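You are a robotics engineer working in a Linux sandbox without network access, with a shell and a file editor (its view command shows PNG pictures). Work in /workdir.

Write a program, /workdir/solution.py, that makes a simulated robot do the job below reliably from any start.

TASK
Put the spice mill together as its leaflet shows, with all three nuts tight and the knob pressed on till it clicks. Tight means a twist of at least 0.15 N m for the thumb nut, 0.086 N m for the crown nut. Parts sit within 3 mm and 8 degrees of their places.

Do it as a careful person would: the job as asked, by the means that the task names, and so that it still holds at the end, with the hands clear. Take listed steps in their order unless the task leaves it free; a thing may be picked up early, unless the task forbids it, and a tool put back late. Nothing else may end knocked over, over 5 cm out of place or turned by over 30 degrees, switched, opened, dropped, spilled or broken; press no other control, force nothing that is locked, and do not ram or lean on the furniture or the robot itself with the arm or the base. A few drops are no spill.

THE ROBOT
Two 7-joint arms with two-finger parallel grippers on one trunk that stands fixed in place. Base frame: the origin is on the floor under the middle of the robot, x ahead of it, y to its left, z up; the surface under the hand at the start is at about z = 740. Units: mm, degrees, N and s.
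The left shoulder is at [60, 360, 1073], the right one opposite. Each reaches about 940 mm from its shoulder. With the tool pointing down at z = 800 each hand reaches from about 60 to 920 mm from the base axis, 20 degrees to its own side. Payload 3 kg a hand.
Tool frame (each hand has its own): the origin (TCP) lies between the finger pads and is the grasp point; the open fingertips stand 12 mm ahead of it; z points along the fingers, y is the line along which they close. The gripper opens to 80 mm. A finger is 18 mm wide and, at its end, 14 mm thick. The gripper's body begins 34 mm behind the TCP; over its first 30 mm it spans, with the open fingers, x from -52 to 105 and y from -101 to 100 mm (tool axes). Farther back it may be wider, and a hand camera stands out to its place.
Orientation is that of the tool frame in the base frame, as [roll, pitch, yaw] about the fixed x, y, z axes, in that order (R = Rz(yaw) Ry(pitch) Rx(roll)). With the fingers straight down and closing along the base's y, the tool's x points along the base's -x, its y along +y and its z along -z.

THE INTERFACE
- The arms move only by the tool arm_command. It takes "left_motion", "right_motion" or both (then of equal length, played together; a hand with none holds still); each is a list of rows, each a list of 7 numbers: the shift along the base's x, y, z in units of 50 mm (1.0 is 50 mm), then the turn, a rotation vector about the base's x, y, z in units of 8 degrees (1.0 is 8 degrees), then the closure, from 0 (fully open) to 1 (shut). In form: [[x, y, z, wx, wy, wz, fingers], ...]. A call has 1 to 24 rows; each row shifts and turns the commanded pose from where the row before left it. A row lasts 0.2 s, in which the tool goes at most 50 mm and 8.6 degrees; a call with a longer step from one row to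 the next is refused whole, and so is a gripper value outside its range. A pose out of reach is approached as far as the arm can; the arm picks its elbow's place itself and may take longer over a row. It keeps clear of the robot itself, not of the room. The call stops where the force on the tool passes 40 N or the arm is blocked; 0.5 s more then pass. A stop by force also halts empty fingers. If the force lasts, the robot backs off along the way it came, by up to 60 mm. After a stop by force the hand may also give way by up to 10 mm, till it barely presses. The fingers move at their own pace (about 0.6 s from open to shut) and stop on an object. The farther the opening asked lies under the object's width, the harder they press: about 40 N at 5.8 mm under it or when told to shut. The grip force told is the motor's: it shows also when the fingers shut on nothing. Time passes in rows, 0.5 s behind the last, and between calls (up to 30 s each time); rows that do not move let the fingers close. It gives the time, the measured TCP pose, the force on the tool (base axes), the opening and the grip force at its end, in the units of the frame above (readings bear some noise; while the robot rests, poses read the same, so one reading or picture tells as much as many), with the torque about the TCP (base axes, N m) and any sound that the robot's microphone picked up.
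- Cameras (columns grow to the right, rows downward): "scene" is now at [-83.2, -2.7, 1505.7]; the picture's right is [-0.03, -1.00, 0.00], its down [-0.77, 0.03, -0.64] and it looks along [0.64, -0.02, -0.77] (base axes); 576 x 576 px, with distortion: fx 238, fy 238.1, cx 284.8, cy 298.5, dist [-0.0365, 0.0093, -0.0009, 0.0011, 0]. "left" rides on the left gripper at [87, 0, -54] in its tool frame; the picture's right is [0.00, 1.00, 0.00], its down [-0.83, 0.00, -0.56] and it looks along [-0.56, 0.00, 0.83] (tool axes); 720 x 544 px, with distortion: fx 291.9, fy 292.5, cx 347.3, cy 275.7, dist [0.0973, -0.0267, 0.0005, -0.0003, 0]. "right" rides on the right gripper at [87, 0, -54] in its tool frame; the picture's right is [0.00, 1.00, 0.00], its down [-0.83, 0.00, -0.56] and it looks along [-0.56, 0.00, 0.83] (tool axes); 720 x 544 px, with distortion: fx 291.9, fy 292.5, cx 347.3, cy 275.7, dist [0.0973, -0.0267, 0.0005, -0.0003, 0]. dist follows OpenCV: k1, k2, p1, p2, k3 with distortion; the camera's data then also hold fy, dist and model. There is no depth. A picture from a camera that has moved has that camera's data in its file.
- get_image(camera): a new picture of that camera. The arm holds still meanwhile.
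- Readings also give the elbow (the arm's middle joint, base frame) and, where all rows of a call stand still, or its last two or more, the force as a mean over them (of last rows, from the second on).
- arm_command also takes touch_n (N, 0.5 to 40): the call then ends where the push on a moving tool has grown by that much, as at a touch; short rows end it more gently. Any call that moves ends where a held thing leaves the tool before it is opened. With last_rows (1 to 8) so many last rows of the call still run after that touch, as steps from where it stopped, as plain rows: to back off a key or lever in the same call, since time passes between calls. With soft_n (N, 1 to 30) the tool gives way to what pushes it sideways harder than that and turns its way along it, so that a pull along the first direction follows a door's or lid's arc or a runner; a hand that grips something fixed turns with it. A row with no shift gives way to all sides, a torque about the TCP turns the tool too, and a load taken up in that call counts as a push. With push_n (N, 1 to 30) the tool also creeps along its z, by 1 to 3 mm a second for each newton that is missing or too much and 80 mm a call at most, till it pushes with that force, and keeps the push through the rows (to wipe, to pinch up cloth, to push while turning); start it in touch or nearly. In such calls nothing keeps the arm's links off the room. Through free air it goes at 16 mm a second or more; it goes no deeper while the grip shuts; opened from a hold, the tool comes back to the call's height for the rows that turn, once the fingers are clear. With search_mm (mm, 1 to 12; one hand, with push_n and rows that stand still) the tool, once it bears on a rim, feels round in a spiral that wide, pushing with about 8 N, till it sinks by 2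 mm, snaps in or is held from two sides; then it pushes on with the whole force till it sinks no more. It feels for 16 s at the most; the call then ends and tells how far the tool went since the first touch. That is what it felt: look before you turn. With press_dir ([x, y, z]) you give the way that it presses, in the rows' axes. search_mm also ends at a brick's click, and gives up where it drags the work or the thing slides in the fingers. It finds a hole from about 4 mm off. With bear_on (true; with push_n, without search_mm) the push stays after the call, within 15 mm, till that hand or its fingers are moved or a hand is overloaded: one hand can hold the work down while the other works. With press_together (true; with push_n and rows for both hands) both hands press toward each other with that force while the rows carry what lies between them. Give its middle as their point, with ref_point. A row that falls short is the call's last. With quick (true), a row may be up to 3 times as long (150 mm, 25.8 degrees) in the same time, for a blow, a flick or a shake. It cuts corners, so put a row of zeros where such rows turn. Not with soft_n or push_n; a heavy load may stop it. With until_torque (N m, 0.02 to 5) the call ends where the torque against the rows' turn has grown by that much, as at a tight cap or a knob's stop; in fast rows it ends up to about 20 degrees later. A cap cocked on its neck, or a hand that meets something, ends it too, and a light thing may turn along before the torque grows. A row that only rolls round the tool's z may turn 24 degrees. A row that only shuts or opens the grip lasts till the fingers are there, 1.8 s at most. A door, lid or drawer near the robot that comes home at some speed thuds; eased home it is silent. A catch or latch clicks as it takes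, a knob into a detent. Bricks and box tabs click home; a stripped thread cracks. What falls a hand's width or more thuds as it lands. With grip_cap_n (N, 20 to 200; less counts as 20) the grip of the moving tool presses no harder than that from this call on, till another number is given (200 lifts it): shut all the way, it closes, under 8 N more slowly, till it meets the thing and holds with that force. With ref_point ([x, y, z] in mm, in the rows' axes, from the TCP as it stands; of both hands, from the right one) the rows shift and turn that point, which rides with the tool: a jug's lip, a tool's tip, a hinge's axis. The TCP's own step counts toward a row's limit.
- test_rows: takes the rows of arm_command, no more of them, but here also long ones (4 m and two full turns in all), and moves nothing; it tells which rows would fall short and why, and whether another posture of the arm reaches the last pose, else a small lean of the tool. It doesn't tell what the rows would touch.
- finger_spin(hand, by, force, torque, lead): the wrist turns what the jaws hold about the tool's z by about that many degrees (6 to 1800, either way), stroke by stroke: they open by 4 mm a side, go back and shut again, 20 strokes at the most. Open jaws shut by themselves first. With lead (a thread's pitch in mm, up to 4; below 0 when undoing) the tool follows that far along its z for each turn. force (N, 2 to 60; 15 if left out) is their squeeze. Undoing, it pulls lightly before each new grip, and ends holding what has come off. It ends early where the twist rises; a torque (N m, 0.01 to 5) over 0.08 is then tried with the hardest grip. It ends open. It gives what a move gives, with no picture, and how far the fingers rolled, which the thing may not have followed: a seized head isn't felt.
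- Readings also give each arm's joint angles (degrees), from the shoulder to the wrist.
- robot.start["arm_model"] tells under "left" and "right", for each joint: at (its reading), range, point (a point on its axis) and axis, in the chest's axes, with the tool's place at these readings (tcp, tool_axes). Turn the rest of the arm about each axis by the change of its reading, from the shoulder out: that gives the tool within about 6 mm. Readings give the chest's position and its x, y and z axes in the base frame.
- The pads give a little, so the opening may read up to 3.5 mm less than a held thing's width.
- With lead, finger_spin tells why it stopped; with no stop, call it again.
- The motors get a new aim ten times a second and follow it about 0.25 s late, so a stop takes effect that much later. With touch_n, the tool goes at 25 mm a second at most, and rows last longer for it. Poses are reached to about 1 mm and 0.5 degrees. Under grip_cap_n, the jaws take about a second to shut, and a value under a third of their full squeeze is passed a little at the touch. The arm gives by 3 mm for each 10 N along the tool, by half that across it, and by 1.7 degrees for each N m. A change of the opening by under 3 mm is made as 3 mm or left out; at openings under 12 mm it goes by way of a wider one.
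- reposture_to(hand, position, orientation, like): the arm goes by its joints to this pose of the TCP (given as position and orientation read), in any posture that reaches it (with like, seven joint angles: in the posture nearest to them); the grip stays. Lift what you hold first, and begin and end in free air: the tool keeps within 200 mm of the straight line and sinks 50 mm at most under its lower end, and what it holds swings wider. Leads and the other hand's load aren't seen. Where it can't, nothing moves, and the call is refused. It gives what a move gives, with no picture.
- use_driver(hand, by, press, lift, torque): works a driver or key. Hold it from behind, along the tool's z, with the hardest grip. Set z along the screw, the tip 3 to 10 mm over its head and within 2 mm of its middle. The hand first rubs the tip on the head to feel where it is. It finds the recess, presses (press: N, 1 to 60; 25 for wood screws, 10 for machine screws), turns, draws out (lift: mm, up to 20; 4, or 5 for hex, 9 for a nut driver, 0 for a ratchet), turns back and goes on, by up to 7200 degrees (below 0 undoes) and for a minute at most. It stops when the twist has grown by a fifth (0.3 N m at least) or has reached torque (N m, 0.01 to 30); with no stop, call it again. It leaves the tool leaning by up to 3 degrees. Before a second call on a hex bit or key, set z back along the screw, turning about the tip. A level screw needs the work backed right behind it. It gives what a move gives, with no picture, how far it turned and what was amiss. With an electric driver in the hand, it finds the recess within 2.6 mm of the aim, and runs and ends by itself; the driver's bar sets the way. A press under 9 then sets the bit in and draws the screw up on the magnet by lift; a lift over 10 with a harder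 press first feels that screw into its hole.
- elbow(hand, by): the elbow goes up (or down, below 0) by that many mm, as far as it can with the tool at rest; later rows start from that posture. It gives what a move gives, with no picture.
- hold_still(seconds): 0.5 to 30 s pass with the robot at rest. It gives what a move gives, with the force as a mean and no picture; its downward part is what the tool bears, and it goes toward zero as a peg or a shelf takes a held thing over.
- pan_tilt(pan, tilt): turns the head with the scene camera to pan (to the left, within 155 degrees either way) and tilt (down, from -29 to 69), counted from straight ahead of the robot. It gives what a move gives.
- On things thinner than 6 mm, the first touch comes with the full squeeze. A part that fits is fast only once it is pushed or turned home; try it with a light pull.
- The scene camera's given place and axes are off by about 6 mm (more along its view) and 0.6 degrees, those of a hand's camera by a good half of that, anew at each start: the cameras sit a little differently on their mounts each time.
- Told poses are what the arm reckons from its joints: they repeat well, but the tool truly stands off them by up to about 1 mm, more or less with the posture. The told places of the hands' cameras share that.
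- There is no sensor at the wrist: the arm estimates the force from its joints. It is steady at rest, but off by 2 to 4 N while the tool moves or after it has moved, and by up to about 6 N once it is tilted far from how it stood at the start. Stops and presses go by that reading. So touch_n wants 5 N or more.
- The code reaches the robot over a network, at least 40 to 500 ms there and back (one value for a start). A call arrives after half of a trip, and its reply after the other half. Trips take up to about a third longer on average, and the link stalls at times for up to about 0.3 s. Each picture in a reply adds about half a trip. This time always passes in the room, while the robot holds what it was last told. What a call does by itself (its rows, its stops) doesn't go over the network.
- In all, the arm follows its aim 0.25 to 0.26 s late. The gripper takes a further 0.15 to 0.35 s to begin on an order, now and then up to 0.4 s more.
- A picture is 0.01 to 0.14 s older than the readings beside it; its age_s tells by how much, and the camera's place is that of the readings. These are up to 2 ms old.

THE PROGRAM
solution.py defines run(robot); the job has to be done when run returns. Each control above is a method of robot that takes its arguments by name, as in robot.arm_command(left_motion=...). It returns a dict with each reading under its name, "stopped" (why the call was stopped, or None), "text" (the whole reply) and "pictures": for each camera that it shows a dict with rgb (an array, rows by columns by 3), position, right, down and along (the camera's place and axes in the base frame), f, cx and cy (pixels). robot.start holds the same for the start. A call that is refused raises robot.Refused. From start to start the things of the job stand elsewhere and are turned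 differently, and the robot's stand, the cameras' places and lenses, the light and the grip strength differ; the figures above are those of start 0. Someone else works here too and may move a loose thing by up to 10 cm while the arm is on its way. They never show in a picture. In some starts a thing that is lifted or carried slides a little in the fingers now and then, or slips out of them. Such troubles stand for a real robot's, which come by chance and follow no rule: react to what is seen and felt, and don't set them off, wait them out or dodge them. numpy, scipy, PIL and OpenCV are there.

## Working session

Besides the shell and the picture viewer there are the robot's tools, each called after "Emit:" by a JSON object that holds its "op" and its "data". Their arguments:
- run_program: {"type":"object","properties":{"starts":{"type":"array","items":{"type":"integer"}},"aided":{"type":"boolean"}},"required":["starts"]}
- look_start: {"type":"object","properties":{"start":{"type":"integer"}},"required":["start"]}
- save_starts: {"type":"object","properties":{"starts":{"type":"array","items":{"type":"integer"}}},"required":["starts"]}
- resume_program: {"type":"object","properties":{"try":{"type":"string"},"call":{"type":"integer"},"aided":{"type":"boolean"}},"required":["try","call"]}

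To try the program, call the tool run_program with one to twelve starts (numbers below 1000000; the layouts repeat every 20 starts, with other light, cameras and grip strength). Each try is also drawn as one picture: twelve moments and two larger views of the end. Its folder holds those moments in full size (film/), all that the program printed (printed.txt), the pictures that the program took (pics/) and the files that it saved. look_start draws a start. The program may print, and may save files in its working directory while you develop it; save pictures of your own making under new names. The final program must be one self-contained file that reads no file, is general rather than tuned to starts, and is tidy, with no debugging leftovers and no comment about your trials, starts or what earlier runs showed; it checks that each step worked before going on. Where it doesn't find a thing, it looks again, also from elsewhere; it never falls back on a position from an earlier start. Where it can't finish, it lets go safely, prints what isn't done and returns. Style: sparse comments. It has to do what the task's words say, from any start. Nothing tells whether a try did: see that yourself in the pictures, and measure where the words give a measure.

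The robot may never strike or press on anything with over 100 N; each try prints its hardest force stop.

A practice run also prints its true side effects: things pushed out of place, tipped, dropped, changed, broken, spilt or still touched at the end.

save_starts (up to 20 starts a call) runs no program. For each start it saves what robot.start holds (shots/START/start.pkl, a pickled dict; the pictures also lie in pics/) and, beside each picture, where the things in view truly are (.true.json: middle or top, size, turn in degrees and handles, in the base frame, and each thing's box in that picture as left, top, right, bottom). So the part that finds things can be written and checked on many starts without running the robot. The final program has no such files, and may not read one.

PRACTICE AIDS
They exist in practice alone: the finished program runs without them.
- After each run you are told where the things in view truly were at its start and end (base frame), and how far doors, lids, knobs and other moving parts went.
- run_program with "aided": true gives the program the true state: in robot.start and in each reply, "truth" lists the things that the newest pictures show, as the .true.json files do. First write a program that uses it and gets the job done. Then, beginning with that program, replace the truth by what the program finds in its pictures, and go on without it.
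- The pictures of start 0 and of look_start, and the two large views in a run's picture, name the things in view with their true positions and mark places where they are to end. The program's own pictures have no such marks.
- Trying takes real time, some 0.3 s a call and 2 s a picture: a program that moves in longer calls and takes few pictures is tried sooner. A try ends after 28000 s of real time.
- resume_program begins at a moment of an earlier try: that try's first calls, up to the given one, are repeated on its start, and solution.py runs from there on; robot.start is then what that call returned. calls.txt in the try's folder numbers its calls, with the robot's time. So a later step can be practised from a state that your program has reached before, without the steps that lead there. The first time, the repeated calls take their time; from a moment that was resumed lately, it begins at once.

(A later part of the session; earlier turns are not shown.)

```bash
cd /workdir && cat src/a_shapes.py src/c_arm.py
```

```text
"""Assembles the spice mill in the order of its leaflet. Units: mm, degrees, N."""
import collections
import functools
import heapq
import itertools

import cv2
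import numpy as np
from scipy.spatial.transform import Rotation

TABLE = 740.0
UP = np.array([0.0, 0.0, 1.0])


class Failed(Exception):
    """A step did not work."""


class Undone(Failed):
    """The step before has to be done again."""


# ---------------------------------------------------------------- poses

def frame(position=(0, 0, 0), rotation=None):
    pose = np.eye(4)
    pose[:3, 3] = position
    if rotation is not None:
        pose[:3, :3] = rotation
    return pose


def shift(x=0.0, y=0.0, z=0.0):
    return frame((x, y, z))


def turn(x=0.0, y=0.0, z=0.0):
    return frame(rotation=Rotation.from_rotvec([x, y, z], degrees=True).as_matrix())


def standing(x, y, yaw=0.0, height=0.0):
    return shift(x, y, TABLE + height) @ turn(z=yaw)


def inverse(pose):
    return frame(-pose[:3, :3].T @ pose[:3, 3], pose[:3, :3].T)


def apply(pose, points):
    return np.asarray(points, float) @ pose[:3, :3].T + pose[:3, 3]


def spot(pose):
    return pose[:3, 3].copy()


def bearing(vector):
    return float(np.degrees(np.arctan2(vector[1], vector[0])))


def yaw_of(pose):
    return bearing(pose[:3, 0])


def facing(tool):
    return bearing(tool[:3, 1]) - 90


def tilt_of(pose):
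    return float(np.degrees(np.arccos(np.clip(pose[2, 2], -1, 1))))


def fallen(pose):
    return tilt_of(pose) > 45


def lies(pose):
    return 45 < tilt_of(pose) < 135


def heading(angle):
    return np.array([np.cos(np.radians(angle)), np.sin(np.radians(angle)), 0.0])


def wrap(angle, period=360.0):
    return (angle + period / 2) % period - period / 2


def norm(vector):
    return float(np.linalg.norm(vector))


def apart(a, b):
    return norm(a[:2, 3] - b[:2, 3])


def rotation_between(a, b):
    return Rotation.from_matrix(b[:3, :3] @ a[:3, :3].T).as_rotvec(degrees=True)


def raised(pose, by):
    return shift(z=by) @ pose


def rolled(pose, by):
    return frame(spot(pose)) @ turn(z=by) @ frame(rotation=pose[:3, :3])


def lean_of(tool):
    return 180 - tilt_of(tool)


def tool_at(position, yaw, pitch=0.0):
    """The camera looks toward yaw; a positive pitch swings the fingers that way too."""
    return frame(position) @ turn(z=yaw) @ turn(y=180 - pitch)


# ---------------------------------------------------------------- shapes

class Block:
    def __init__(self, x0, x1, y0, y1, z0, z1):
        self.low, self.high = np.sort([[x0, y0, z0], [x1, y1, z1]], axis=0).astype(float)

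    def distance(self, points):
        out = np.maximum(self.low - points, points - self.high)
        return np.linalg.norm(np.maximum(out, 0), axis=-1) + np.minimum(out.max(-1), 0)

    def skin(self, step):
        lines = [np.linspace(a, b, int(np.ceil((b - a) / step)) + 1) for a, b in zip(self.low, self.high)]
        points = np.stack(np.meshgrid(*lines), -1).reshape(-1, 3)
        return points[self.distance(points) > -0.01]


class Round:
    def __init__(self, z0, z1, r0, r1=None, at=(0, 0), outline=False):
        self.z0, self.z1, self.r0, self.r1 = z0, z1, r0, r0 if r1 is None else r1
        self.at, self.outline = np.array(at, float), outline

    def distance(self, points):
        z = points[..., 2]
        radial = np.linalg.norm(points[..., :2] - self.at, axis=-1) - np.interp(z, [self.z0, self.z1], [self.r0, self.r1])
        axial = np.maximum(self.z0 - z, z - self.z1)
        return np.hypot(np.maximum(radial, 0), np.maximum(axial, 0)) + np.minimum(np.maximum(radial, axial), 0)

    def skin(self, step):
        shares = np.linspace(0, 1, int(np.ceil((self.z1 - self.z0) / step)) + 1)
        rings = [(self.r0 + (self.r1 - self.r0) * s, self.z0 + (self.z1 - self.z0) * s) for s in shares]
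        return np.vstack([circle(r, z, max(6, int(6.3 * r / step)), self.at)[:, :3] for r, z in rings])

    def silhouette(self, eye):
        away = eye[:2] - self.at
        slope = (self.r1 - self.r0) / (self.z1 - self.z0)
        cosine = (self.r0 + slope * (eye[2] - self.z0)) / max(norm(away), 1e-6)
        if abs(cosine) > 0.95:
            return []
        sides = [heading(bearing(away) + s * np.degrees(np.arccos(cosine)))[:2] for s in (1, -1)]
        count = int(np.clip((self.z1 - self.z0) / 1.5, 3, 14))
        return [line([*(self.at + u * self.r0), self.z0], [*(self.at + u * self.r1), self.z1], count) for u in sides]


def line(a, b, count=10):
    """Edge samples, each a point and its tangent."""
    a, b = np.array(a, float), np.array(b, float)
    shares = (np.arange(count)[:, None] + 0.75) / (count + 0.5)
    return np.hstack([a + (b - a) * shares, np.tile((b - a) / norm(b - a), (count, 1))])


def circle(radius, z, count=32, at=(0, 0)):
    a = np.linspace(0, 2 * np.pi, count, endpoint=False)
    return np.column_stack([at[0] + radius * np.cos(a), at[1] + radius * np.sin(a), z + 0 * a, -np.sin(a), np.cos(a), 0 * a])


def chain(corners, z, step):
    return np.vstack([line([*a, z], [*b, z], max(3, int(norm(np.subtract(a, b)) / step)))
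                      for a, b in zip(corners, corners[1:])])


def rectangle(x0, x1, y0, y1, z, step):
    return chain([(x0, y0), (x1, y0), (x1, y1), (x0, y1), (x0, y0)], z, step)


def both_ends(edges):
    return np.vstack([edges, edges * [-1, -1, 1, -1, -1, 1]])


class Shape:
    """Solids for hiding and collisions, edges for fitting; period is its symmetry about z (0: round)."""

    def __init__(self, solids, edges=(), voids=(), period=0, underside=()):
        self.solids, self.voids, self.period, self.underside = solids, voids, period, underside
        self.edges = np.vstack(edges) if len(edges) else np.zeros((0, 6))
        self.skin = np.vstack([s.skin(8) for s in solids])
        self.low, self.high = self.skin.min(0), self.skin.max(0)
        self.middle, self.height = (self.low + self.high) / 2, self.high[2]
        self.radius = np.linalg.norm(self.skin[:, :2], axis=1).max()

    def distance(self, points):
        distance = np.min([s.distance(points) for s in self.solids], axis=0)
        for void in self.voids:
            distance = np.maximum(distance, -void.distance(points))
        return distance

    def contour(self, pose, eye):
        eye = apply(inverse(pose), eye)
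        sides = [e for s in self.solids if isinstance(s, Round) and s.outline for e in s.silhouette(eye)]
        return np.vstack([self.edges, *sides, *(self.underside if fallen(pose) else ())])

    def span(self, pose):
        """The heights of its lowest and its highest point."""
        heights = apply(pose, np.vstack([s.skin(3) for s in self.solids]))[:, 2]
        return heights.min(), heights.max()


def bored(height, radius, bore):
    return Shape([Round(0, height, radius, outline=height > 10)], [circle(radius - 0.15, height, 36), circle(bore, height, 24)],
                 [Round(-1, height + 1, bore)], underside=[circle(radius - 0.15, 0, 36), circle(bore, 0, 24)])


LID = 78.0
BUSH = 64.0
TIP = 152.0
STUDS = ((58.3, -58.3), (-58.3, 58.3))
CRANK_THROW = 72.0

SHAPES = {
    'box': Shape(
        [Block(-85, 85, -85, 85, 0, 10), Block(-70, 70, -70, 70, 10, 70), Block(-76, 76, -76, 76, 70, LID)]
        + [Round(LID, 96, 3, at=s, outline=True) for s in STUDS],
        [rectangle(-76, 76, -76, 76, LID, 6), rectangle(-85, 85, -85, 85, 10, 14),
         both_ends(chain([(-23.1, 4.2), (-23.1, 23.1), (23.1, 23.1), (23.1, 4.2)], LID, 3)),
         both_ends(chain([(23.1, 4.2), (29.2, 4.2), (29.2, -4.2), (23.1, -4.2)], LID, 2)),
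         circle(7.5, BUSH, 20), circle(4.5, BUSH, 14)],
        [Block(-23.1, 23.1, -23.1, 23.1, 70, 80), Block(-29.2, 29.2, -4.2, 4.2, 70, 80),
         Block(-17, 17, -17, 17, 60, 72), Block(-30.3, 30.3, -71, 36, 10, 48)], period=180),
    'drawer': Shape(
        [Block(-29, 29, 0, 100, 0, 35), Block(-32, 32, -8, 0, 0, 39.5), Block(-9, 9, -29, -8, 10, 28)],
        [chain([(29, 2), (29, 100), (-29, 100), (-29, 2)], 35, 4), rectangle(-25, 25, 4, 96, 35, 5),
         chain([(32, 0), (32, -8), (-32, -8), (-32, 0)], 39.5, 3)],
        [Block(-25, 25, 4, 96, 4, 40)], period=360),
    'drawer knob': Shape([Round(0, 8, 3, outline=True), Round(8, 19, 9.5, outline=True)], [circle(9.5, 8, 24), circle(9.5, 19, 24)]),
    'block': Shape([Block(-30, 30, -30, 30, 0, 22)], [rectangle(-30, 30, -30, 30, 22, 4)], period=90),
    'spindle': Shape(
        [Round(0, 16, 4.2, outline=True), Round(16, 18, 7.5), Round(18, 84, 4.5, outline=True),
         Block(-3.2, 3.2, -3.2, 3.2, 84, 92), Round(92, 103, 2.9, outline=True)],
        [circle(7.5, 18, 24)], period=90, underside=[circle(7.5, 16, 24), circle(4.2, 0, 12), circle(2.9, 103, 12)]),
    'square': Shape(
        [Block(-3.2, 3.2, -3.2, 3.2, 85, 92), Round(92, 103, 2.9, outline=True)],
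        [rectangle(-3.2, 3.2, -3.2, 3.2, 92, 0.8)]
        + [line((x, y, 85.5), (x, y, 92), 7) for x in (-3.2, 3.2) for y in (-3.2, 3.2)], period=90),
    'cone': Shape([Round(0, 6, 14.9), Round(6, 20, 14.9, 11.5, outline=True)],
                  [circle(11.5, 20, 36), circle(4.75, 20, 24), circle(14.9, 0, 20)], [Round(-1, 21, 4.75)],
                  underside=[circle(14.9, 0, 21), circle(4.75, 0, 24)]),
    'ring': Shape(
        [Round(0, 16, 22.3), Block(-28.1, 28.1, -3.55, 3.55, 0, 8)],
        [circle(22.2, 16, 44), circle(16.65, 16, 36),
         both_ends(chain([(22.5, 3.55), (28.1, 3.55), (28.1, -3.55), (22.5, -3.55)], 7.8, 1.2))],
        [Round(-1, 17, 16.65)], period=180),
    'spacer': bored(20, 8, 4.7),
    'hopper': Shape(
        [Round(0, 3, 34), Round(3, 34, 26, 43.6), Block(-93.4, 93.4, -10.9, 10.9, 0, 3.4),
         Block(-40, 40, -6, 6, 30, 36), Round(30, 42, 10.5)],
        [circle(43.6, 34.2, 44), circle(40.5, 34.2, 36), circle(10.5, 41.8, 24), circle(4.85, 41.8, 20),
         both_ends(chain([(46, 10.9), (93.4, 10.9), (93.4, -10.9), (46, -10.9)], 3.4, 3.5)),
         both_ends(circle(3.9, 3.4, 12, (82.5, 0))),
         both_ends(line((13, 6, 36), (38, 6, 36), 7)), both_ends(line((13, -6, 36), (38, -6, 36), 7))],
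        [Round(3, 34.1, 23, 40.5)], period=180),
    'thumb nut': Shape([Round(0, 4, 6), Round(4, 14, 12.2, outline=True)], [circle(12.1, 14, 36), circle(2.8, 14, 20)],
                       underside=[circle(12.1, 4, 36), circle(6, 0, 28), circle(2.8, 0, 20)]),
    'washer': bored(5, 11, 4.7),
    'collar': bored(8, 18.8, 4.75),
    'crank': Shape(
        [Block(-10, 82, -9, 9, 0, 8), Round(8, 20, 3, at=(CRANK_THROW, 0), outline=True)],
        [rectangle(-10, 82, -9, 9, 7.8, 2.5), rectangle(-3.5, 3.5, -3.5, 3.5, 8, 1.4)], period=360),
    'crown nut': Shape([Round(0, 12, 11.4, outline=True), Round(12, 16, 10.5, 8.5), Round(16, 19, 8.5, 3)],
                       [circle(11.3, 12, 40), circle(11.4, 0, 24)], underside=[circle(2.8, 0, 16)]),
    'knob': Shape(
        [Round(0, 13, 9.3, outline=True), Round(13, 18, 9.3, 13, outline=True),
         Round(18, 29, 13, outline=True), Round(29, 34, 13, 7.6, outline=True)],
        [circle(9.2, 0, 20), circle(3, 0, 10), circle(9.3, 13, 16), circle(13, 29, 20), circle(7.6, 34, 16)]),
}


WRIST = Shape([Round(-70, -35, 45, 75), Round(-35, 70, 75)])
FAR = 30.0


def gap(a, pose_a, b, pose_b):
    """The distance between two shapes, counted up to FAR."""
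    least = FAR
    for one, other, relative in ((a, b, inverse(pose_b) @ pose_a), (b, a, inverse(pose_a) @ pose_b)):
        points = apply(relative, one.skin)
        points = points[((points > other.low - FAR) & (points < other.high + FAR)).all(1)]
        if len(points):
            least = min(least, float(other.distance(points).min()))
    return least


@functools.lru_cache(None)
def hand_shape(width):
    """The gripper in its tool frame: z runs along the fingers."""
    w = width / 2
    fingers = [b for s in (1, -1) for b in (
        Block(-9, 9, s * w, s * (w + 14), -5, 12), Block(-9.5, 9.5, s * (w + 9), s * (w + 21), -15, -5),
        Block(-10.5, 10.5, s * (w + 12), s * (w + 27), -34, -15))]
    return Shape(fingers + [
        Block(-21, 21, -101, 101, -105, -34), Block(-53, -21, -17, 17, -82, -43), Block(21, 75, -6, 6, -97, -70),
        Block(73, 110, -16, 16, -84, -47), Round(-250, -105, 47)])


# ---------------------------------------------------------------- one arm

SHOULDERS = {'left': np.array([60.0, 360.0, 1073.0]), 'right': np.array([60.0, -360.0, 1073.0])}
OPEN = 80.0


class Arm:
    def __init__(self, robot, side):
        self.robot, self.side = robot, side
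        self.sign = 1 if side == 'left' else -1
        self.shoulder = SHOULDERS[side]
        self.reading = robot.start
        self.aim = self.pose
        self.opening = OPEN
        self.mount = np.eye(4)
        self.stopped = None
        self.other = None
        self.load = self.grasp = self.hold = self.sight = self.origin = None
        self.parked = self.clicked = False

    @property
    def pose(self):
        rotation = Rotation.from_euler('xyz', self.reading[self.side + '_orientation'], degrees=True)
        return frame(self.reading[self.side + '_position'], rotation.as_matrix())

    @property
    def force(self):
        return np.array(self.reading[self.side + '_contact_force'], float)

    @property
    def torque(self):
        return np.array(self.reading[self.side + '_ft_torque'], float)

    @property
    def width(self):
        return float(self.reading[self.side + '_grip_width'])

    def wrist_angle(self, pose):
        """The turn of the last joint, about; it ranges from -209 to 119."""
        wrist = spot(pose) - 150 * pose[:3, 2]
        return wrap(self.sign * (facing(pose) - bearing(wrist - self.shoulder)) + 45) - 45

    def wrist(self, pose):
        along = pose[:3, 2]
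        flange = spot(pose) - 207 * along
        inward = self.shoulder - flange
        inward -= (inward @ along) * along
        return flange + 88 * inward / norm(inward)

    def reaches(self, pose, margin=8.0, roll=0.0):
        stretch = norm(self.wrist(pose) - self.shoulder)
        return 260 < stretch < 712 - margin and abs(self.wrist_angle(pose) + 45) + roll < 160 - min(margin, 8)

    def strain(self, pose):
        """How awkward the pose is: a twisted wrist, a stretched arm, fingers that point back at the robot."""
        backward = max(-pose[:3, 2] @ heading(bearing(spot(pose) - self.shoulder)), 0)
        return abs(self.wrist_angle(pose) + 30) / 40 + norm(self.wrist(pose) - self.shoulder) / 150 + 12 * backward

    def rows(self, start, poses):
        steps = [[*((spot(b) - spot(a)) / 50), *(rotation_between(a, b) / 8)] for a, b in zip([start] + poses, poses)]
        return [[0.0 if abs(v) < 1e-6 else float(v) for v in step] + [1 - self.opening / OPEN] for step in steps]

    def call(self, name, **arguments):
        self.reading = self.other.reading = getattr(self.robot, name)(**arguments)
        self.stopped = self.reading['stopped']
        self.clicked |= any(line.startswith('heard') and 'thud' not in line for line in self.reading['text'].splitlines())
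        if self.stopped:
            self.other.aim = self.other.pose

    def play(self, poses, opening=None, **options):
        """Runs through the poses, a row each. Returns whether it got to the end."""
        if opening is not None:
            self.opening = float(np.clip(opening, 0, OPEN))
        for first in range(0, len(poses), 24):
            batch = poses[first:first + 24]
            self.call('arm_command', **{self.side + '_motion': self.rows(self.aim, batch)}, **options)
            self.aim, self.parked = batch[-1], False
            short = self.side + ' hand out of reach' in self.reading['text']
            if self.stopped or short or 'push_n' in options or 'soft_n' in options:
                self.aim = self.pose
            if self.stopped or short:
                return False
        return True

    def way(self, start, goal, step=45.0):
        """Poses from start to goal in a straight line, the wrist turning the way that its joint allows."""
        yaws = [facing(start), facing(goal)]
        swing = wrap(bearing(spot(goal) - self.shoulder) - bearing(spot(start) - self.shoulder))
        about = self.sign * (self.wrist_angle(goal) - self.wrist_angle(start)) + swing
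        yaw = about + wrap(yaws[1] - yaws[0] - about)
        leans = [turn(z=-y) @ frame(rotation=p[:3, :3]) for y, p in zip(yaws, (start, goal))]
        lean = rotation_between(*leans)
        travel = spot(goal) - spot(start)
        count = int(max(1, np.ceil(norm(travel) / step), np.ceil((abs(yaw) + norm(lean)) / 8.2)))
        return [frame(spot(start) + travel * s) @ turn(z=yaws[0] + yaw * s) @ turn(*(lean * s)) @ leans[0]
                for s in np.arange(1, count + 1) / count]

    def move(self, *goals, step=45.0, opening=None, **options):
        poses, start = [], self.aim
        for goal in goals:
            poses += self.way(start, goal, step)
            start = goal
        return self.play(poses, opening, **options)

    def slide(self, offset, **options):
        return self.move(frame(offset) @ self.aim, **options)

    def ease(self, goal, touch):
        """Goes to goal by touch. The force is read roughly, so a stop counts only where another try gets no farther."""
        for _ in range(5):
            before = spot(self.pose)
            if self.move(goal, touch_n=touch):
                return True
            if self.load:
                self.check_grip()
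            if norm(spot(self.pose) - before) < 1.5:
                break
        return norm(spot(self.pose) - spot(goal)) < 1.2

    def settle(self, goal, within=0.25, tries=5):
        """Works off what joint friction leaves of the way to goal, sideways and in the turn."""
        for _ in range(tries):
            gap, twist = spot(goal) - spot(self.pose), rotation_between(self.pose, goal)
            if norm(gap[:2]) < within and abs(gap[2]) < 0.8 and norm(twist) < 0.4:
                break
            twist = np.clip(twist, -2, 2) * (0.7 if norm(twist) > 0.25 else 0)
            aim = frame(spot(self.aim) + 0.8 * np.clip(gap, -3, 3)) @ turn(*twist) @ frame(rotation=self.aim[:3, :3])
            self.play([aim, aim])

    def grip(self, opening, **options):
        self.play([self.aim], opening, **options)
        for _ in range(3):
            width = self.width
            self.play([self.aim])
            if abs(self.width - width) < 0.3:
                break
        return self.width

    def check_grip(self):
        if self.width < self.grasp.span / 2:
            raise Failed('the %s has left the fingers' % self.load.name)

    def rolls(self, start, by):
        return [rolled(start, by * share) for share in np.linspace(0, 1, int(abs(by) / 22) + 2)[1:]]

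    def regrip(self, opening, drop, roll, cap):
        """Opens, sinks, rolls back and shuts again."""
        poses = [self.aim, raised(self.aim, -drop)]
        poses += self.rolls(poses[-1], roll)
        self.opening = opening
        rows = self.rows(self.aim, poses) + [[0.0] * 6 + [1.0]]
        self.call('arm_command', **{self.side + '_motion': rows}, grip_cap_n=cap)
        self.aim, self.opening = self.pose if self.stopped else poses[-1], 0.0

    def view(self):
        return View(self.robot.get_image(camera=self.side)['pictures'][self.side], self)
```

```bash
cd /workdir && cat src/b_vision.py src/d_bench.py src/e_chart.py
```

```text
# ---------------------------------------------------------------- fitting shapes to pictures

MARCH = np.concatenate([[1.0, 1.8, 2.8, 4.0], np.arange(6.0, 130.0, 3.0)])
GAIN = np.float32(10000)


def edge_tensor(image, blur):
    gx, gy = (cv2.Sobel(image, cv2.CV_32F, *order, scale=0.125) for order in ((1, 0), (0, 1)))
    return cv2.GaussianBlur(np.dstack([cv2.transform(t, np.ones((1, 3))) for t in (gx * gx, gx * gy, gy * gy)]), (0, 0), blur)


class View:
    """One picture of a hand's camera; hiders are (shape, pose) that stand in the way."""

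    def __init__(self, picture, arm):
        self.picture, self.arm, self.tool = picture, arm, arm.pose
        self.hand = [(hand_shape(round(arm.width)), self.tool)]
        self.hiders = []
        self.told = frame(picture['position'], np.column_stack([picture['right'], picture['down'], picture['along']]))
        self.pose = self.told @ arm.mount
        self.size = np.array(picture['rgb'].shape[1::-1])
        image = cv2.GaussianBlur(np.log(picture['rgb'].astype(np.float32) + 25), (0, 0), 0.7)
        self.image = (image * GAIN).astype(np.uint16)
        self.floor = 0.025 + 2 * float(np.median(np.linalg.norm(np.diff(image[::4], axis=1), axis=2)))

    def pixels(self, points):
        p = (points - self.pose[:3, 3]) @ self.pose[:3, :3]
        depth = np.maximum(p[..., 2], 1.0)
        x, y = np.clip(p[..., 0] / depth, -1.7, 1.7), np.clip(p[..., 1] / depth, -1.4, 1.4)
        k1, k2, p1, p2, k3 = self.picture['dist']
        r2 = x * x + y * y
        r = np.minimum(r2, 2.6)
        radial = 1 + r * (k1 + r * (k2 + r * k3))
        u = self.picture['f'] * (x * radial + 2 * p1 * x * y + p2 * (r2 + 2 * x * x)) + self.picture['cx']
        v = self.picture['fy'] * (y * radial + p1 * (r2 + 2 * y * y) + 2 * p2 * x * y) + self.picture['cy']
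        return np.stack([u, v], -1)

    def within(self, pixels):
        return ((pixels > 4) & (pixels < self.size - 5)).all(-1)

    def sample(self, pixels, image=None):
        image = self.image if image is None else image
        flat = pixels.reshape(-1, 2).astype(np.float32)
        if not len(flat):
            return np.zeros((*pixels.shape[:-1], image.shape[2]), np.float32)
        padded = np.resize(flat, (-(-len(flat) // 512) * 512, 2)).reshape(-1, 512, 2)
        values = cv2.remap(image, padded, None, cv2.INTER_LINEAR, borderMode=cv2.BORDER_REPLICATE)
        values = values.reshape(-1, image.shape[2])[:len(flat)].reshape(*pixels.shape[:-1], image.shape[2])
        return values / GAIN if image is self.image else values

    def scale(self, point):
        """Millimetres per pixel at a point."""
        return max(float((point - spot(self.pose)) @ self.pose[:3, 2]), 30.0) / self.picture['f']

    def wood(self):
        """The table's colour in this picture."""
        points = np.stack(np.meshgrid(np.arange(350, 800, 8), np.arange(-380, 300, 8), [TABLE]), -1).reshape(-1, 3)
        pixels = self.pixels(points)
        pixels = pixels[self.within(pixels)]
        colours = self.sample(pixels[self.mask()[tuple(pixels.astype(int).T[::-1])] > 0])
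        return np.median(colours if len(colours) else self.image.reshape(-1, 3) / GAIN, axis=0)

    def tint(self, colours):
        return (colours - self.wood) @ np.float32([[1, -0.5, 1 / 3], [0, 1, 1 / 3], [-1, -0.5, 1 / 3]])

    def mask(self):
        """1 at the pixels that neither the hand nor a hider covers."""
        mask = np.pad(np.ones(self.size[::-1] - 24, np.uint8), 12)
        for shape, pose in self.hand + self.hiders:
            for solid in shape.solids:
                points = apply(pose, solid.skin(12))
                points = points[(points - spot(self.pose)) @ self.pose[:3, 2] > 15]
                if len(points) > 2:
                    hull = cv2.convexHull(self.pixels(points).astype(np.int32))
                    cv2.fillConvexPoly(mask, hull, 0)
                    cv2.polylines(mask, [hull], True, 0, int(np.clip(8 / self.scale(points.mean(0)), 4, 30)))
        return mask

    def sees(self, points, own=None):
        eye = spot(self.pose)
        rays = eye - points
        length = np.linalg.norm(rays, axis=1, keepdims=True)
        rays = rays / length
        seen = self.within(self.pixels(points))
        if own is not None:
            shape, pose = own
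            seen &= shape.distance(apply(inverse(pose), points[:, None] + MARCH[:, None] * rays[:, None])).min(1) > -0.45
        shares = np.linspace(0, 1, 40)[:, None]
        for shape, pose in self.hand + self.hiders:
            local, local_eye = apply(inverse(pose), points), apply(inverse(pose), eye)
            way = (local_eye - local) / length
            ends = (np.stack([shape.low - 1, shape.high + 1])[:, None] - local) / np.where(way == 0, 1e-9, way)
            near = np.maximum(ends.min(0).max(1), 1.5)
            far = np.minimum(ends.max(0).min(1), length[:, 0] - 32)
            hit = seen & (far > near)
            if hit.any():
                steps = near[hit, None, None] + shares * (far - near)[hit, None, None]
                seen[hit] = shape.distance(local[hit, None] + steps * way[hit, None]).min(1) > 0.3
        return seen

    def edges(self, shape, pose):
        """The shape's edge samples that show in this picture, in the shape's frame."""
        edges = shape.contour(pose, spot(self.pose))
        return edges[self.sees(apply(pose, edges[:, :3]), (shape, pose))]

    def normals(self, points, tangents):
        pixels = self.pixels(points)
        along = self.pixels(points + 0.1 * tangents) - pixels
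        along /= np.linalg.norm(along, axis=-1, keepdims=True) + 1e-9
        return pixels, np.stack([-along[..., 1], along[..., 0]], -1)

    def strength(self, pixels, normals, blur):
        """From 0 to 1: how clearly an edge with these normals runs through these pixels."""
        corners = np.clip([pixels.reshape(-1, 2).min(0) - 14, pixels.reshape(-1, 2).max(0) + 14], [[0], [8]], self.size - [[8], [0]])
        (left, top), (right, bottom) = corners.astype(int)
        tensor = edge_tensor(self.image[top:bottom, left:right] / GAIN, blur)
        xx, xy, yy = np.moveaxis(self.sample(pixels - (left, top), tensor), -1, 0)
        across = xx * normals[..., 0] ** 2 + 2 * xy * normals[..., 0] * normals[..., 1] + yy * normals[..., 1] ** 2
        across, along = np.sqrt(np.maximum(across, 0)), np.sqrt(np.maximum(xx + yy - across, 0))
        return np.maximum(across - along, 0) / (across + 2 * self.floor) * self.within(pixels)

    def snap(self, pixels, normals, reach):
        """The offset along each normal to the nearest clear edge, and a weight for it."""
        offsets = np.arange(-reach - 1, reach + 1.01, 0.5)
        along = normals[:, None, ::-1] * [1, -1]
        track = pixels[:, None] + offsets[:, None] * normals[:, None]
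        profile = sum(self.sample(track + k * along) for k in (-1, 0, 1)) / 3
        slope, offsets = np.linalg.norm(profile[:, 2:] - profile[:, :-2], axis=2), offsets[1:-1]
        peak = (slope[:, 1:-1] >= slope[:, :-2]) & (slope[:, 1:-1] >= slope[:, 2:])
        best = np.argmax(peak * slope[:, 1:-1] * np.exp(-0.5 * (offsets[1:-1] / (0.7 * reach)) ** 2), 1)
        rows = np.arange(len(best))
        a, b, c = (slope[rows, best + k] for k in range(3))
        found = offsets[best + 1] + 0.5 * np.clip(0.5 * (a - c) / (a - 2 * b + c - 1e-9), -1, 1)
        return found, peak[rows, best] * np.clip((b - 0.5 * self.floor) / (1.5 * self.floor), 0, 1)


def rate(views, shape, pose, moves, blur):
    """The edge score of the shape after each of the moves, which are poses in its own frame."""
    total, count = np.zeros(len(moves)), 0
    poses = pose @ np.asarray(moves)
    for view in views:
        edges = view.edges(shape, pose)
        if len(edges) < 8:
            continue
        points = edges[:, :3] @ poses[:, :3, :3].transpose(0, 2, 1) + poses[:, None, :3, 3]
        tangents = edges[:, 3:] @ poses[:, :3, :3].transpose(0, 2, 1)
        total += view.strength(*view.normals(points, tangents), blur).sum(1)
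        count += len(edges)
    return total / max(count, 40)


def sweep(views, shape, pose, reach, step, yaws=(0,), axes=np.eye(3)[:2]):
    """The best pose on a grid along two axes and over the yaws, with its score."""
    offsets = np.arange(-np.floor(reach / step), np.floor(reach / step) + 1) * step
    grid = np.array([a * axes[0] + b * axes[1] for a in offsets for b in offsets if np.hypot(a, b) <= reach + step / 2])
    blur = round(float(np.clip(0.5 * step / min(v.scale(spot(pose)) for v in views), 0.6, 4)) * 2) / 2
    best = (-1.0, pose)
    for yaw in yaws:
        pivot = apply(pose, shape.middle)
        start = frame(pivot) @ turn(z=yaw) @ frame(-pivot) @ pose
        moves = np.tile(np.eye(4), (len(grid), 1, 1))
        moves[:, :3, 3] = grid @ start[:3, :3]
        scores = rate(views, shape, start, moves, blur)
        if scores.max() > best[0]:
            best = (float(scores.max()), start @ moves[scores.argmax()])
    return best[1], best[0]


UPRIGHT = (20, 20, 0.7, 0.01, 0.01, 20)


def refine(views, shape, pose, spread, axes=np.eye(3), pivot=(0, 0, 0), reaches=(3, 2, 1.5, 1.5), mount=False):
    """Fits the pose to the edges. spread holds the prior's three shifts and turns along axes; with mount, the
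    camera's seat is fitted too. Returns the pose and the share of the edge samples that found their edge."""
    weight = 1 / np.square([*spread] + ([3, 3, 3, 0.4, 0.4, 0.4] if mount else []))
    total, support = np.zeros(len(weight)), 0.0
    for reach in reaches:
        centre = apply(pose, pivot)
        rows, gaps, trust = [], [], []
        for view in views:
            edges = view.edges(shape, pose)
            if not len(edges):
                continue
            points = apply(pose, edges[:, :3])
            pixels, normals = view.normals(points, edges[:, 3:] @ pose[:3, :3].T)
            found, clear = view.snap(pixels, normals, reach)
            pull = np.column_stack([((view.pixels(points + 0.1 * e) - pixels) * normals).sum(1) * 10 for e in np.eye(3)])
            row = [pull @ axes, np.radians(np.cross(points - centre, pull)) @ axes]
            if mount:
                row += [-pull @ view.pose[:3, :3], -np.radians(np.cross(points - spot(view.pose), pull)) @ view.pose[:3, :3]]
            rows.append(np.hstack(row))
            gaps.append(found)
            trust.append(clear)
        if sum(map(len, rows)) < 12:
            return pose, 0.0
        rows, gaps, trust = np.vstack(rows), np.concatenate(gaps), np.concatenate(trust)
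        step = np.zeros(len(weight))
        for _ in range(6):
            w = trust / (1 + ((gaps - rows @ step) / (reach / 3)) ** 2)
            step = np.linalg.solve(rows.T @ (rows * w[:, None]) + np.diag(weight), rows.T @ (w * gaps) - weight * total)
        total += step
        support = float((trust * (abs(gaps - rows @ step) < 0.9)).sum() / max(len(trust), 30))
        pose = frame(centre + axes @ step[:3]) @ turn(*(axes @ step[3:6])) @ frame(-centre) @ pose
        if mount:
            for view in views:
                view.pose = view.pose @ frame(step[6:9]) @ turn(*step[9:])
    return pose, support


# ---------------------------------------------------------------- the table and what stands on it

class Thing:
    def __init__(self, name, pose, shape=None):
        self.name, self.pose, self.shape = name, pose, shape or SHAPES[name]
        self.seat = None
        self.caught = False

    @property
    def middle(self):
        return apply(self.pose, self.shape.middle)

    @property
    def top(self):
        return self.shape.span(self.pose)[1] - TABLE


class Bench:
    """Knows where things are and moves the arms among them."""

    CRUISE = TIP + 16

    def __init__(self, robot):
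        self.robot = robot
        self.arms = [Arm(robot, 'left'), Arm(robot, 'right')]
        self.arms[0].other, self.arms[1].other = self.arms[::-1]
        self.things, self.fixtures = [], []
        self.targets, self.slides = {}, collections.Counter()

    def named(self, name):
        return [t for t in self.things if t.name == name]

    def loose(self, name):
        things = [t for t in self.named(name) if t.seat is None]
        if not things:
            raise Failed('the %s is not to be seen' % name)
        return things[0]

    @property
    def box(self):
        return self.loose('box')

    @property
    def mill(self):
        return [self.box] + [t for t in self.things if t.seat is not None]

    @property
    def movable(self):
        return [t for t in self.things if t.seat is None and t.name not in ('box', 'block', 'spindle')]

    def forget(self, thing):
        self.things = [t for t in self.things if t is not thing]

    def set_box(self, pose):
        self.box.pose = pose
        for thing in self.mill[1:]:
            thing.pose = pose @ thing.seat

    def obstacles(self, skip=()):
        held = [arm.load for arm in self.arms]
        return [t for t in self.things + self.fixtures if t not in skip and t not in held]

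    def room(self, shape, pose, skip=()):
        return min([FAR] + [gap(shape, pose, t.shape, t.pose) for t in self.obstacles(skip)
                            if apart(pose, t.pose) < norm(shape.high - shape.low) + t.shape.radius + 2 * FAR])

    def clearance(self, arm, tool, opening, skip=()):
        """The distance of hand and wrist from everything else; only the fingers may come near the table."""
        hand, wrist = hand_shape(round(opening)), arm.wrist(tool)
        bulk = apply(tool, hand.skin[hand.skin[:, 2] < -30])
        return min(bulk[:, 2].min() - TABLE + 2, wrist[2] - 65 - TABLE,
                   self.room(hand, tool, skip), self.room(WRIST, frame(wrist), skip))

    def lowest(self, arm, tool):
        points = [apply(tool, hand_shape(round(arm.opening)).skin)]
        if arm.load:
            points.append(apply(tool @ arm.hold, arm.load.shape.skin))
        return np.vstack(points)[:, 2].min() - TABLE

    def passable(self, arm, poses, margin):
        return all(arm.reaches(p, -4) and self.clearance(arm, p, arm.opening) > margin
                   and (not arm.load or self.room(arm.load.shape, p @ arm.hold) > margin) for p in poses)

    def route(self, arm, goal):
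        """Corner poses of a free way to goal: up, across and down."""
        start = arm.aim
        floor = max(start[2, 3], goal[2, 3])
        if apart(start, goal) > 70:
            floor = max([floor] + [p[2, 3] + self.CRUISE - self.lowest(arm, p) for p in (start, goal)])
        for margin, back, lift in itertools.product((15, 6), (0, 60, 140), (0, 30, 70, 120)):
            ends = [raised(p, floor + lift - p[2, 3]) for p in (start, goal)]
            inner = [frame(back * heading(bearing(arm.shoulder - spot(p)))) @ p for p in ends] if back else []
            corners = [ends[0], *inner, ends[1]]
            if self.passable(arm, [p for a, b in zip(corners, corners[1:]) for p in arm.way(a, b, 30)][:-1], margin):
                return corners + [goal]
        raise Failed('there is no free way for the %s hand' % arm.side)

    def travel(self, arm, goal, opening=None, alone=True):
        if alone:
            self.park(arm.other)
        if opening is not None:
            arm.opening = opening
        if not arm.move(*self.route(arm, goal)):
            raise Failed('the %s hand was stopped on its way: %s' % (arm.side, arm.stopped or 'out of reach'))

    def rise(self, arm):
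        """Lifts the hand clear of everything."""
        height = self.CRUISE + 10 - self.lowest(arm, arm.aim)
        if height > 0:
            arm.slide([0, 0, height], step=25)

    def park(self, arm):
        if not arm.parked:
            self.travel(arm, tool_at([430, 440 * arm.sign, TABLE + 280], 0), alone=False)
            arm.parked = True

    def hide(self, views, target, skip=()):
        """Tells the views what may stand between them and the target."""
        for view in views:
            view.hiders = [(t.shape, t.pose) for t in self.things
                           if t is not target and t not in skip and t not in [a.load for a in self.arms]]
            if view.arm.load and view.arm.load is not target:
                view.hiders.append((view.arm.load.shape, view.tool @ view.arm.hold))
        return views


# ---------------------------------------------------------------- maps of the table

# colours as against the table's, in logarithms: red over blue, green over both, brightness
TINTS = {
    'box': (-0.21, -0.045, -0.2), 'drawer': (0.3, 0.19, -0.25), 'block': (0, 0.06, 0.22), 'knob': (0.02, 0.06, 0.22),
    'cone': (-0.55, -0.01, -0.1), 'ring': (-0.53, -0.01, 0.25), 'crown nut': (-0.52, -0.01, 0.25), 'spindle': (-0.45, 0, 0.1),
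    'spacer': (0.31, 0.19, -0.14), 'thumb nut': (0.42, 0.27, -0.03), 'collar': (0.34, -0.06, -0.2),
    'washer': (-0.48, 0.02, 0.6), 'hopper': (-0.63, 0.11, -0.45), 'crank': (-0.67, 0.12, -0.23),
}
GLARE = 5.5
MARKS = {'drawer': Shape([Block(-6, 6, -26, -16, 15, 28)])}


def likeness(tint, name):
    return np.exp(-0.5 * np.square((tint - np.float32(TINTS[name])) / np.float32([0.17, 0.05, 0.3])).sum(-1))


def top_face(shape, pose):
    """Points just under the surface that shows from above."""
    skin = apply(pose, shape.skin)
    step = max(1.5, norm(shape.high - shape.low) / 70)
    lines = [np.arange(b, a, -step) for a, b in zip(skin.min(0), skin.max(0))]
    columns = np.stack(np.meshgrid(*lines, indexing='ij'), -1).reshape(-1, len(lines[2]), 3)
    inside = shape.distance(apply(inverse(pose), columns)) < -1.2
    points = columns[np.arange(len(columns)), inside.argmax(1)][inside.any(1)]
    return points[np.random.default_rng(0).permutation(len(points))[:40]]


class Chart:
    """Maps of a part of the table from above, merged from several views."""

    STEP = 2.0
    TURNS = 12
    BORDER = 64

    def __init__(self, views, low=(260, -600), high=(1060, 600)):
        self.views, self.low = views, np.array(low, float)
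        lines = [np.arange(a, b, self.STEP) for a, b in zip(low, high)]
        self.grid = np.stack(np.meshgrid(*lines, [TABLE], indexing='ij'), -1)[:, :, 0].astype(np.float32)
        self.masks = [view.mask() for view in views]
        self.levels = {}

    def layers(self, height):
        """Each view's image of the level plane at this height, and how well it shows each cell."""
        coarse = cv2.resize(self.grid, None, fx=0.25, fy=0.25, interpolation=cv2.INTER_AREA) + height * UP
        size = self.grid.shape[1::-1]
        for view, mask in zip(self.views, self.masks):
            pixels = cv2.resize(view.pixels(coarse).astype(np.float32), size)
            rays = spot(view.pose) - coarse
            steep = cv2.resize((rays[..., 2] / np.linalg.norm(rays, axis=2)).astype(np.float32) ** 4, size)
            yield (view, cv2.remap(view.image, pixels, None, cv2.INTER_LINEAR) / GAIN,
                   steep * cv2.remap(mask, pixels, None, cv2.INTER_NEAREST))

    def level(self, height):
        """The tint of each cell and, for each direction of the normal, how clearly an edge runs through it."""
        if height not in self.levels:
            if len(self.levels) > 8:
                del self.levels[max(self.levels)]
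            edges, tints = np.zeros((self.TURNS, *self.grid.shape[:2]), np.float32), np.zeros_like(self.grid)
            weights, shares = np.full((2, *self.grid.shape[:2]), 1e-6, np.float32)
            for view, image, weight in self.layers(height):
                x, y, w, h = cv2.boundingRect((weight > 0).astype(np.uint8))
                if min(w, h) < 3:
                    continue
                part = np.s_[y:y + h, x:x + w]
                yy, xy, xx = cv2.split(edge_tensor(image[part], 0.6))
                for k in range(self.TURNS // 2):
                    c, s = (float(v) for v in heading(180 * k / self.TURNS)[:2])
                    square = np.clip(xx * c * c + 2 * xy * c * s + yy * s * s, 0, xx + yy)
                    a, b = np.sqrt(square), np.sqrt(xx + yy - square)
                    clear = weight[part] * (a - b) / (np.maximum(a, b) + 2 * view.floor)
                    edges[k][part] += np.maximum(clear, 0)
                    edges[k + self.TURNS // 2][part] += np.maximum(-clear, 0)
                share = weight[part] * np.where(image[part][..., 1] > GLARE, np.float32(0.1), 1)
                tints[part] += share[..., None] * view.tint(image[part])
                shares[part] += share
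                weights += weight
            edges *= 255 / (weights + 0.05)
            border = [(self.BORDER, self.BORDER)] * 2
            self.levels[height] = (np.pad((tints / shares[..., None]).astype(np.float16), border + [(0, 0)]),
                                   np.pad(edges.astype(np.uint8), [(0, 0)] + border))
        return self.levels[height]

    def search(self, name, rest, count=4):
        """The best matches, as (score, pose), of a thing in this resting pose, turned about the vertical."""
        shape = SHAPES[name]
        eye = apply(inverse(rest), 2000 * UP)
        edges = shape.contour(rest, 2000 * UP)
        rays = (eye - edges[:, :3]) / 2000
        shown = shape.distance(edges[:, None, :3] + MARCH[:, None] * rays[:, None]).min(1) > -0.45
        edges = edges[shown & (abs(edges[:, 3:] @ rest[2, :3]) < 0.8)]
        points, tangents, face = apply(rest, edges[:, :3]), edges[:, 3:] @ rest[:3, :3].T, top_face(MARKS.get(name, shape), rest)
        normals = np.degrees(np.arctan2(tangents[:, 1], tangents[:, 0])) + 90
        edge_maps = [self.level(3 * round(z / 3))[1] for z in points[:, 2]]
        likes = {z: likeness(self.level(z)[0], name) for z in set(6 * np.round(face[:, 2] / 6))}
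        size = np.linalg.norm(points[:, :2], axis=1).max()
        rows, columns = self.grid.shape[:2]

        def mean(maps, samples, yaw):
            total = np.zeros((rows, columns), np.float32)
            for values, (i, j) in zip(maps, np.round(apply(turn(z=yaw), samples)[:, :2] / self.STEP).astype(int) + self.BORDER):
                cv2.accumulate(values[i:i + rows, j:j + columns], total)
            return total / len(samples)

        best, yaws = np.zeros((2, rows, columns), np.float32)
        period = shape.period if abs(rest[2, 2]) > 0.95 else 360
        for yaw in np.arange(0, max(period, 1), np.clip(260 / size, 2.5, 12)):
            turns = np.round((normals + yaw) * self.TURNS / 180).astype(int) % self.TURNS
            score = mean([m[k] for m, k in zip(edge_maps, turns)], points, yaw) / 255
            score *= np.sqrt(0.03 + mean([likes[6 * round(z / 6)] for z in face[:, 2]], face, yaw))
            yaws[score > best] = yaw
            best = np.maximum(best, score)
        matches = []
        for _ in range(count):
            i, j = np.unravel_index(best.argmax(), best.shape)
            matches.append((float(best[i, j]), standing(*self.grid[i, j, :2], yaws[i, j]) @ rest))
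            cv2.circle(best, (int(j), int(i)), int(max(size / 2, 14) / self.STEP), 0, -1)
        return matches


class Terrain:
    """Whatever else stands on the table, as a field of distances: a leaflet leans back, all else is taken as low."""

    STEP = 4.0

    def __init__(self, chart, things):
        odd, pale = np.full((2, *chart.grid.shape[:2]), np.nan, np.float32)
        for view, image, weight in chart.layers(0):
            tint = np.where(weight[..., None] > 0.03, view.tint(image), np.nan)
            odd = np.fmin(odd, np.linalg.norm(np.minimum(tint, [9, 9, 0.3]) / [0.25, 0.05, 0.35], axis=2))
            paper = ((tint[..., 0] < -0.3) & (tint[..., 2] > -0.15)).astype(np.uint8)
            pale = np.fmin(pale, np.where(weight > 0.03, cv2.morphologyEx(paper, cv2.MORPH_CLOSE, np.ones((3, 45))), np.nan))
        clutter = cv2.morphologyEx((odd > 1.6).astype(np.uint8), cv2.MORPH_OPEN, np.ones((3, 3)))
        for thing in things:
            hull = cv2.convexHull(((apply(thing.pose, thing.shape.skin)[:, 1::-1] - chart.low[::-1]) / chart.STEP).astype(np.int32))
            cv2.fillConvexPoly(clutter, hull, 0)
            cv2.polylines(clutter, [hull], True, 0, int(min(18 + thing.shape.height / 2, 40)))
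        heights = 30.0 * cv2.dilate(clutter, np.ones((3, 3)))
        sheet = cv2.morphologyEx((pale > 0).astype(np.uint8), cv2.MORPH_OPEN, np.ones((3, 40)))
        rows = np.flatnonzero((sheet * (abs(chart.grid[..., 1]) < 330)).sum(1) * chart.STEP > 130)
        if len(rows):
            columns = np.flatnonzero(sheet[rows[0]:rows[0] + 20].any(0))
            heights[rows[0] - 2:, max(columns[0] - 5, 0):columns[-1] + 6] = np.minimum(
                8 + 2 * chart.STEP * np.arange(len(heights) - rows[0] + 2), 275)[:, None]
        self.heights = heights[::2, ::2]
        self.field = self.distances()
        self.low = np.array([*chart.low, 0.0])
        self.high = self.low + self.STEP * (np.array(self.field.shape) - 1)
        self.skin, self.radius, self.height, self.middle = np.zeros((0, 3)), np.inf, 0.0, self.low

    def distances(self):
        flat = [self.STEP * np.minimum(cv2.distanceTransform((self.heights <= z).astype(np.uint8), cv2.DIST_L2, 5), 60)
                for z in np.arange(0, 320, self.STEP)]
        return np.dstack([np.min([np.hypot(flat[k - j], self.STEP * j) for j in range(min(k, 8) + 1)], axis=0).astype(np.uint8)
                          for k in range(len(flat))])

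    def distance(self, points):
        cells = np.round((np.clip(points, self.low, self.high) - self.low) / self.STEP).astype(int)
        return self.field[tuple(np.moveaxis(cells, -1, 0))] - 2.0
```

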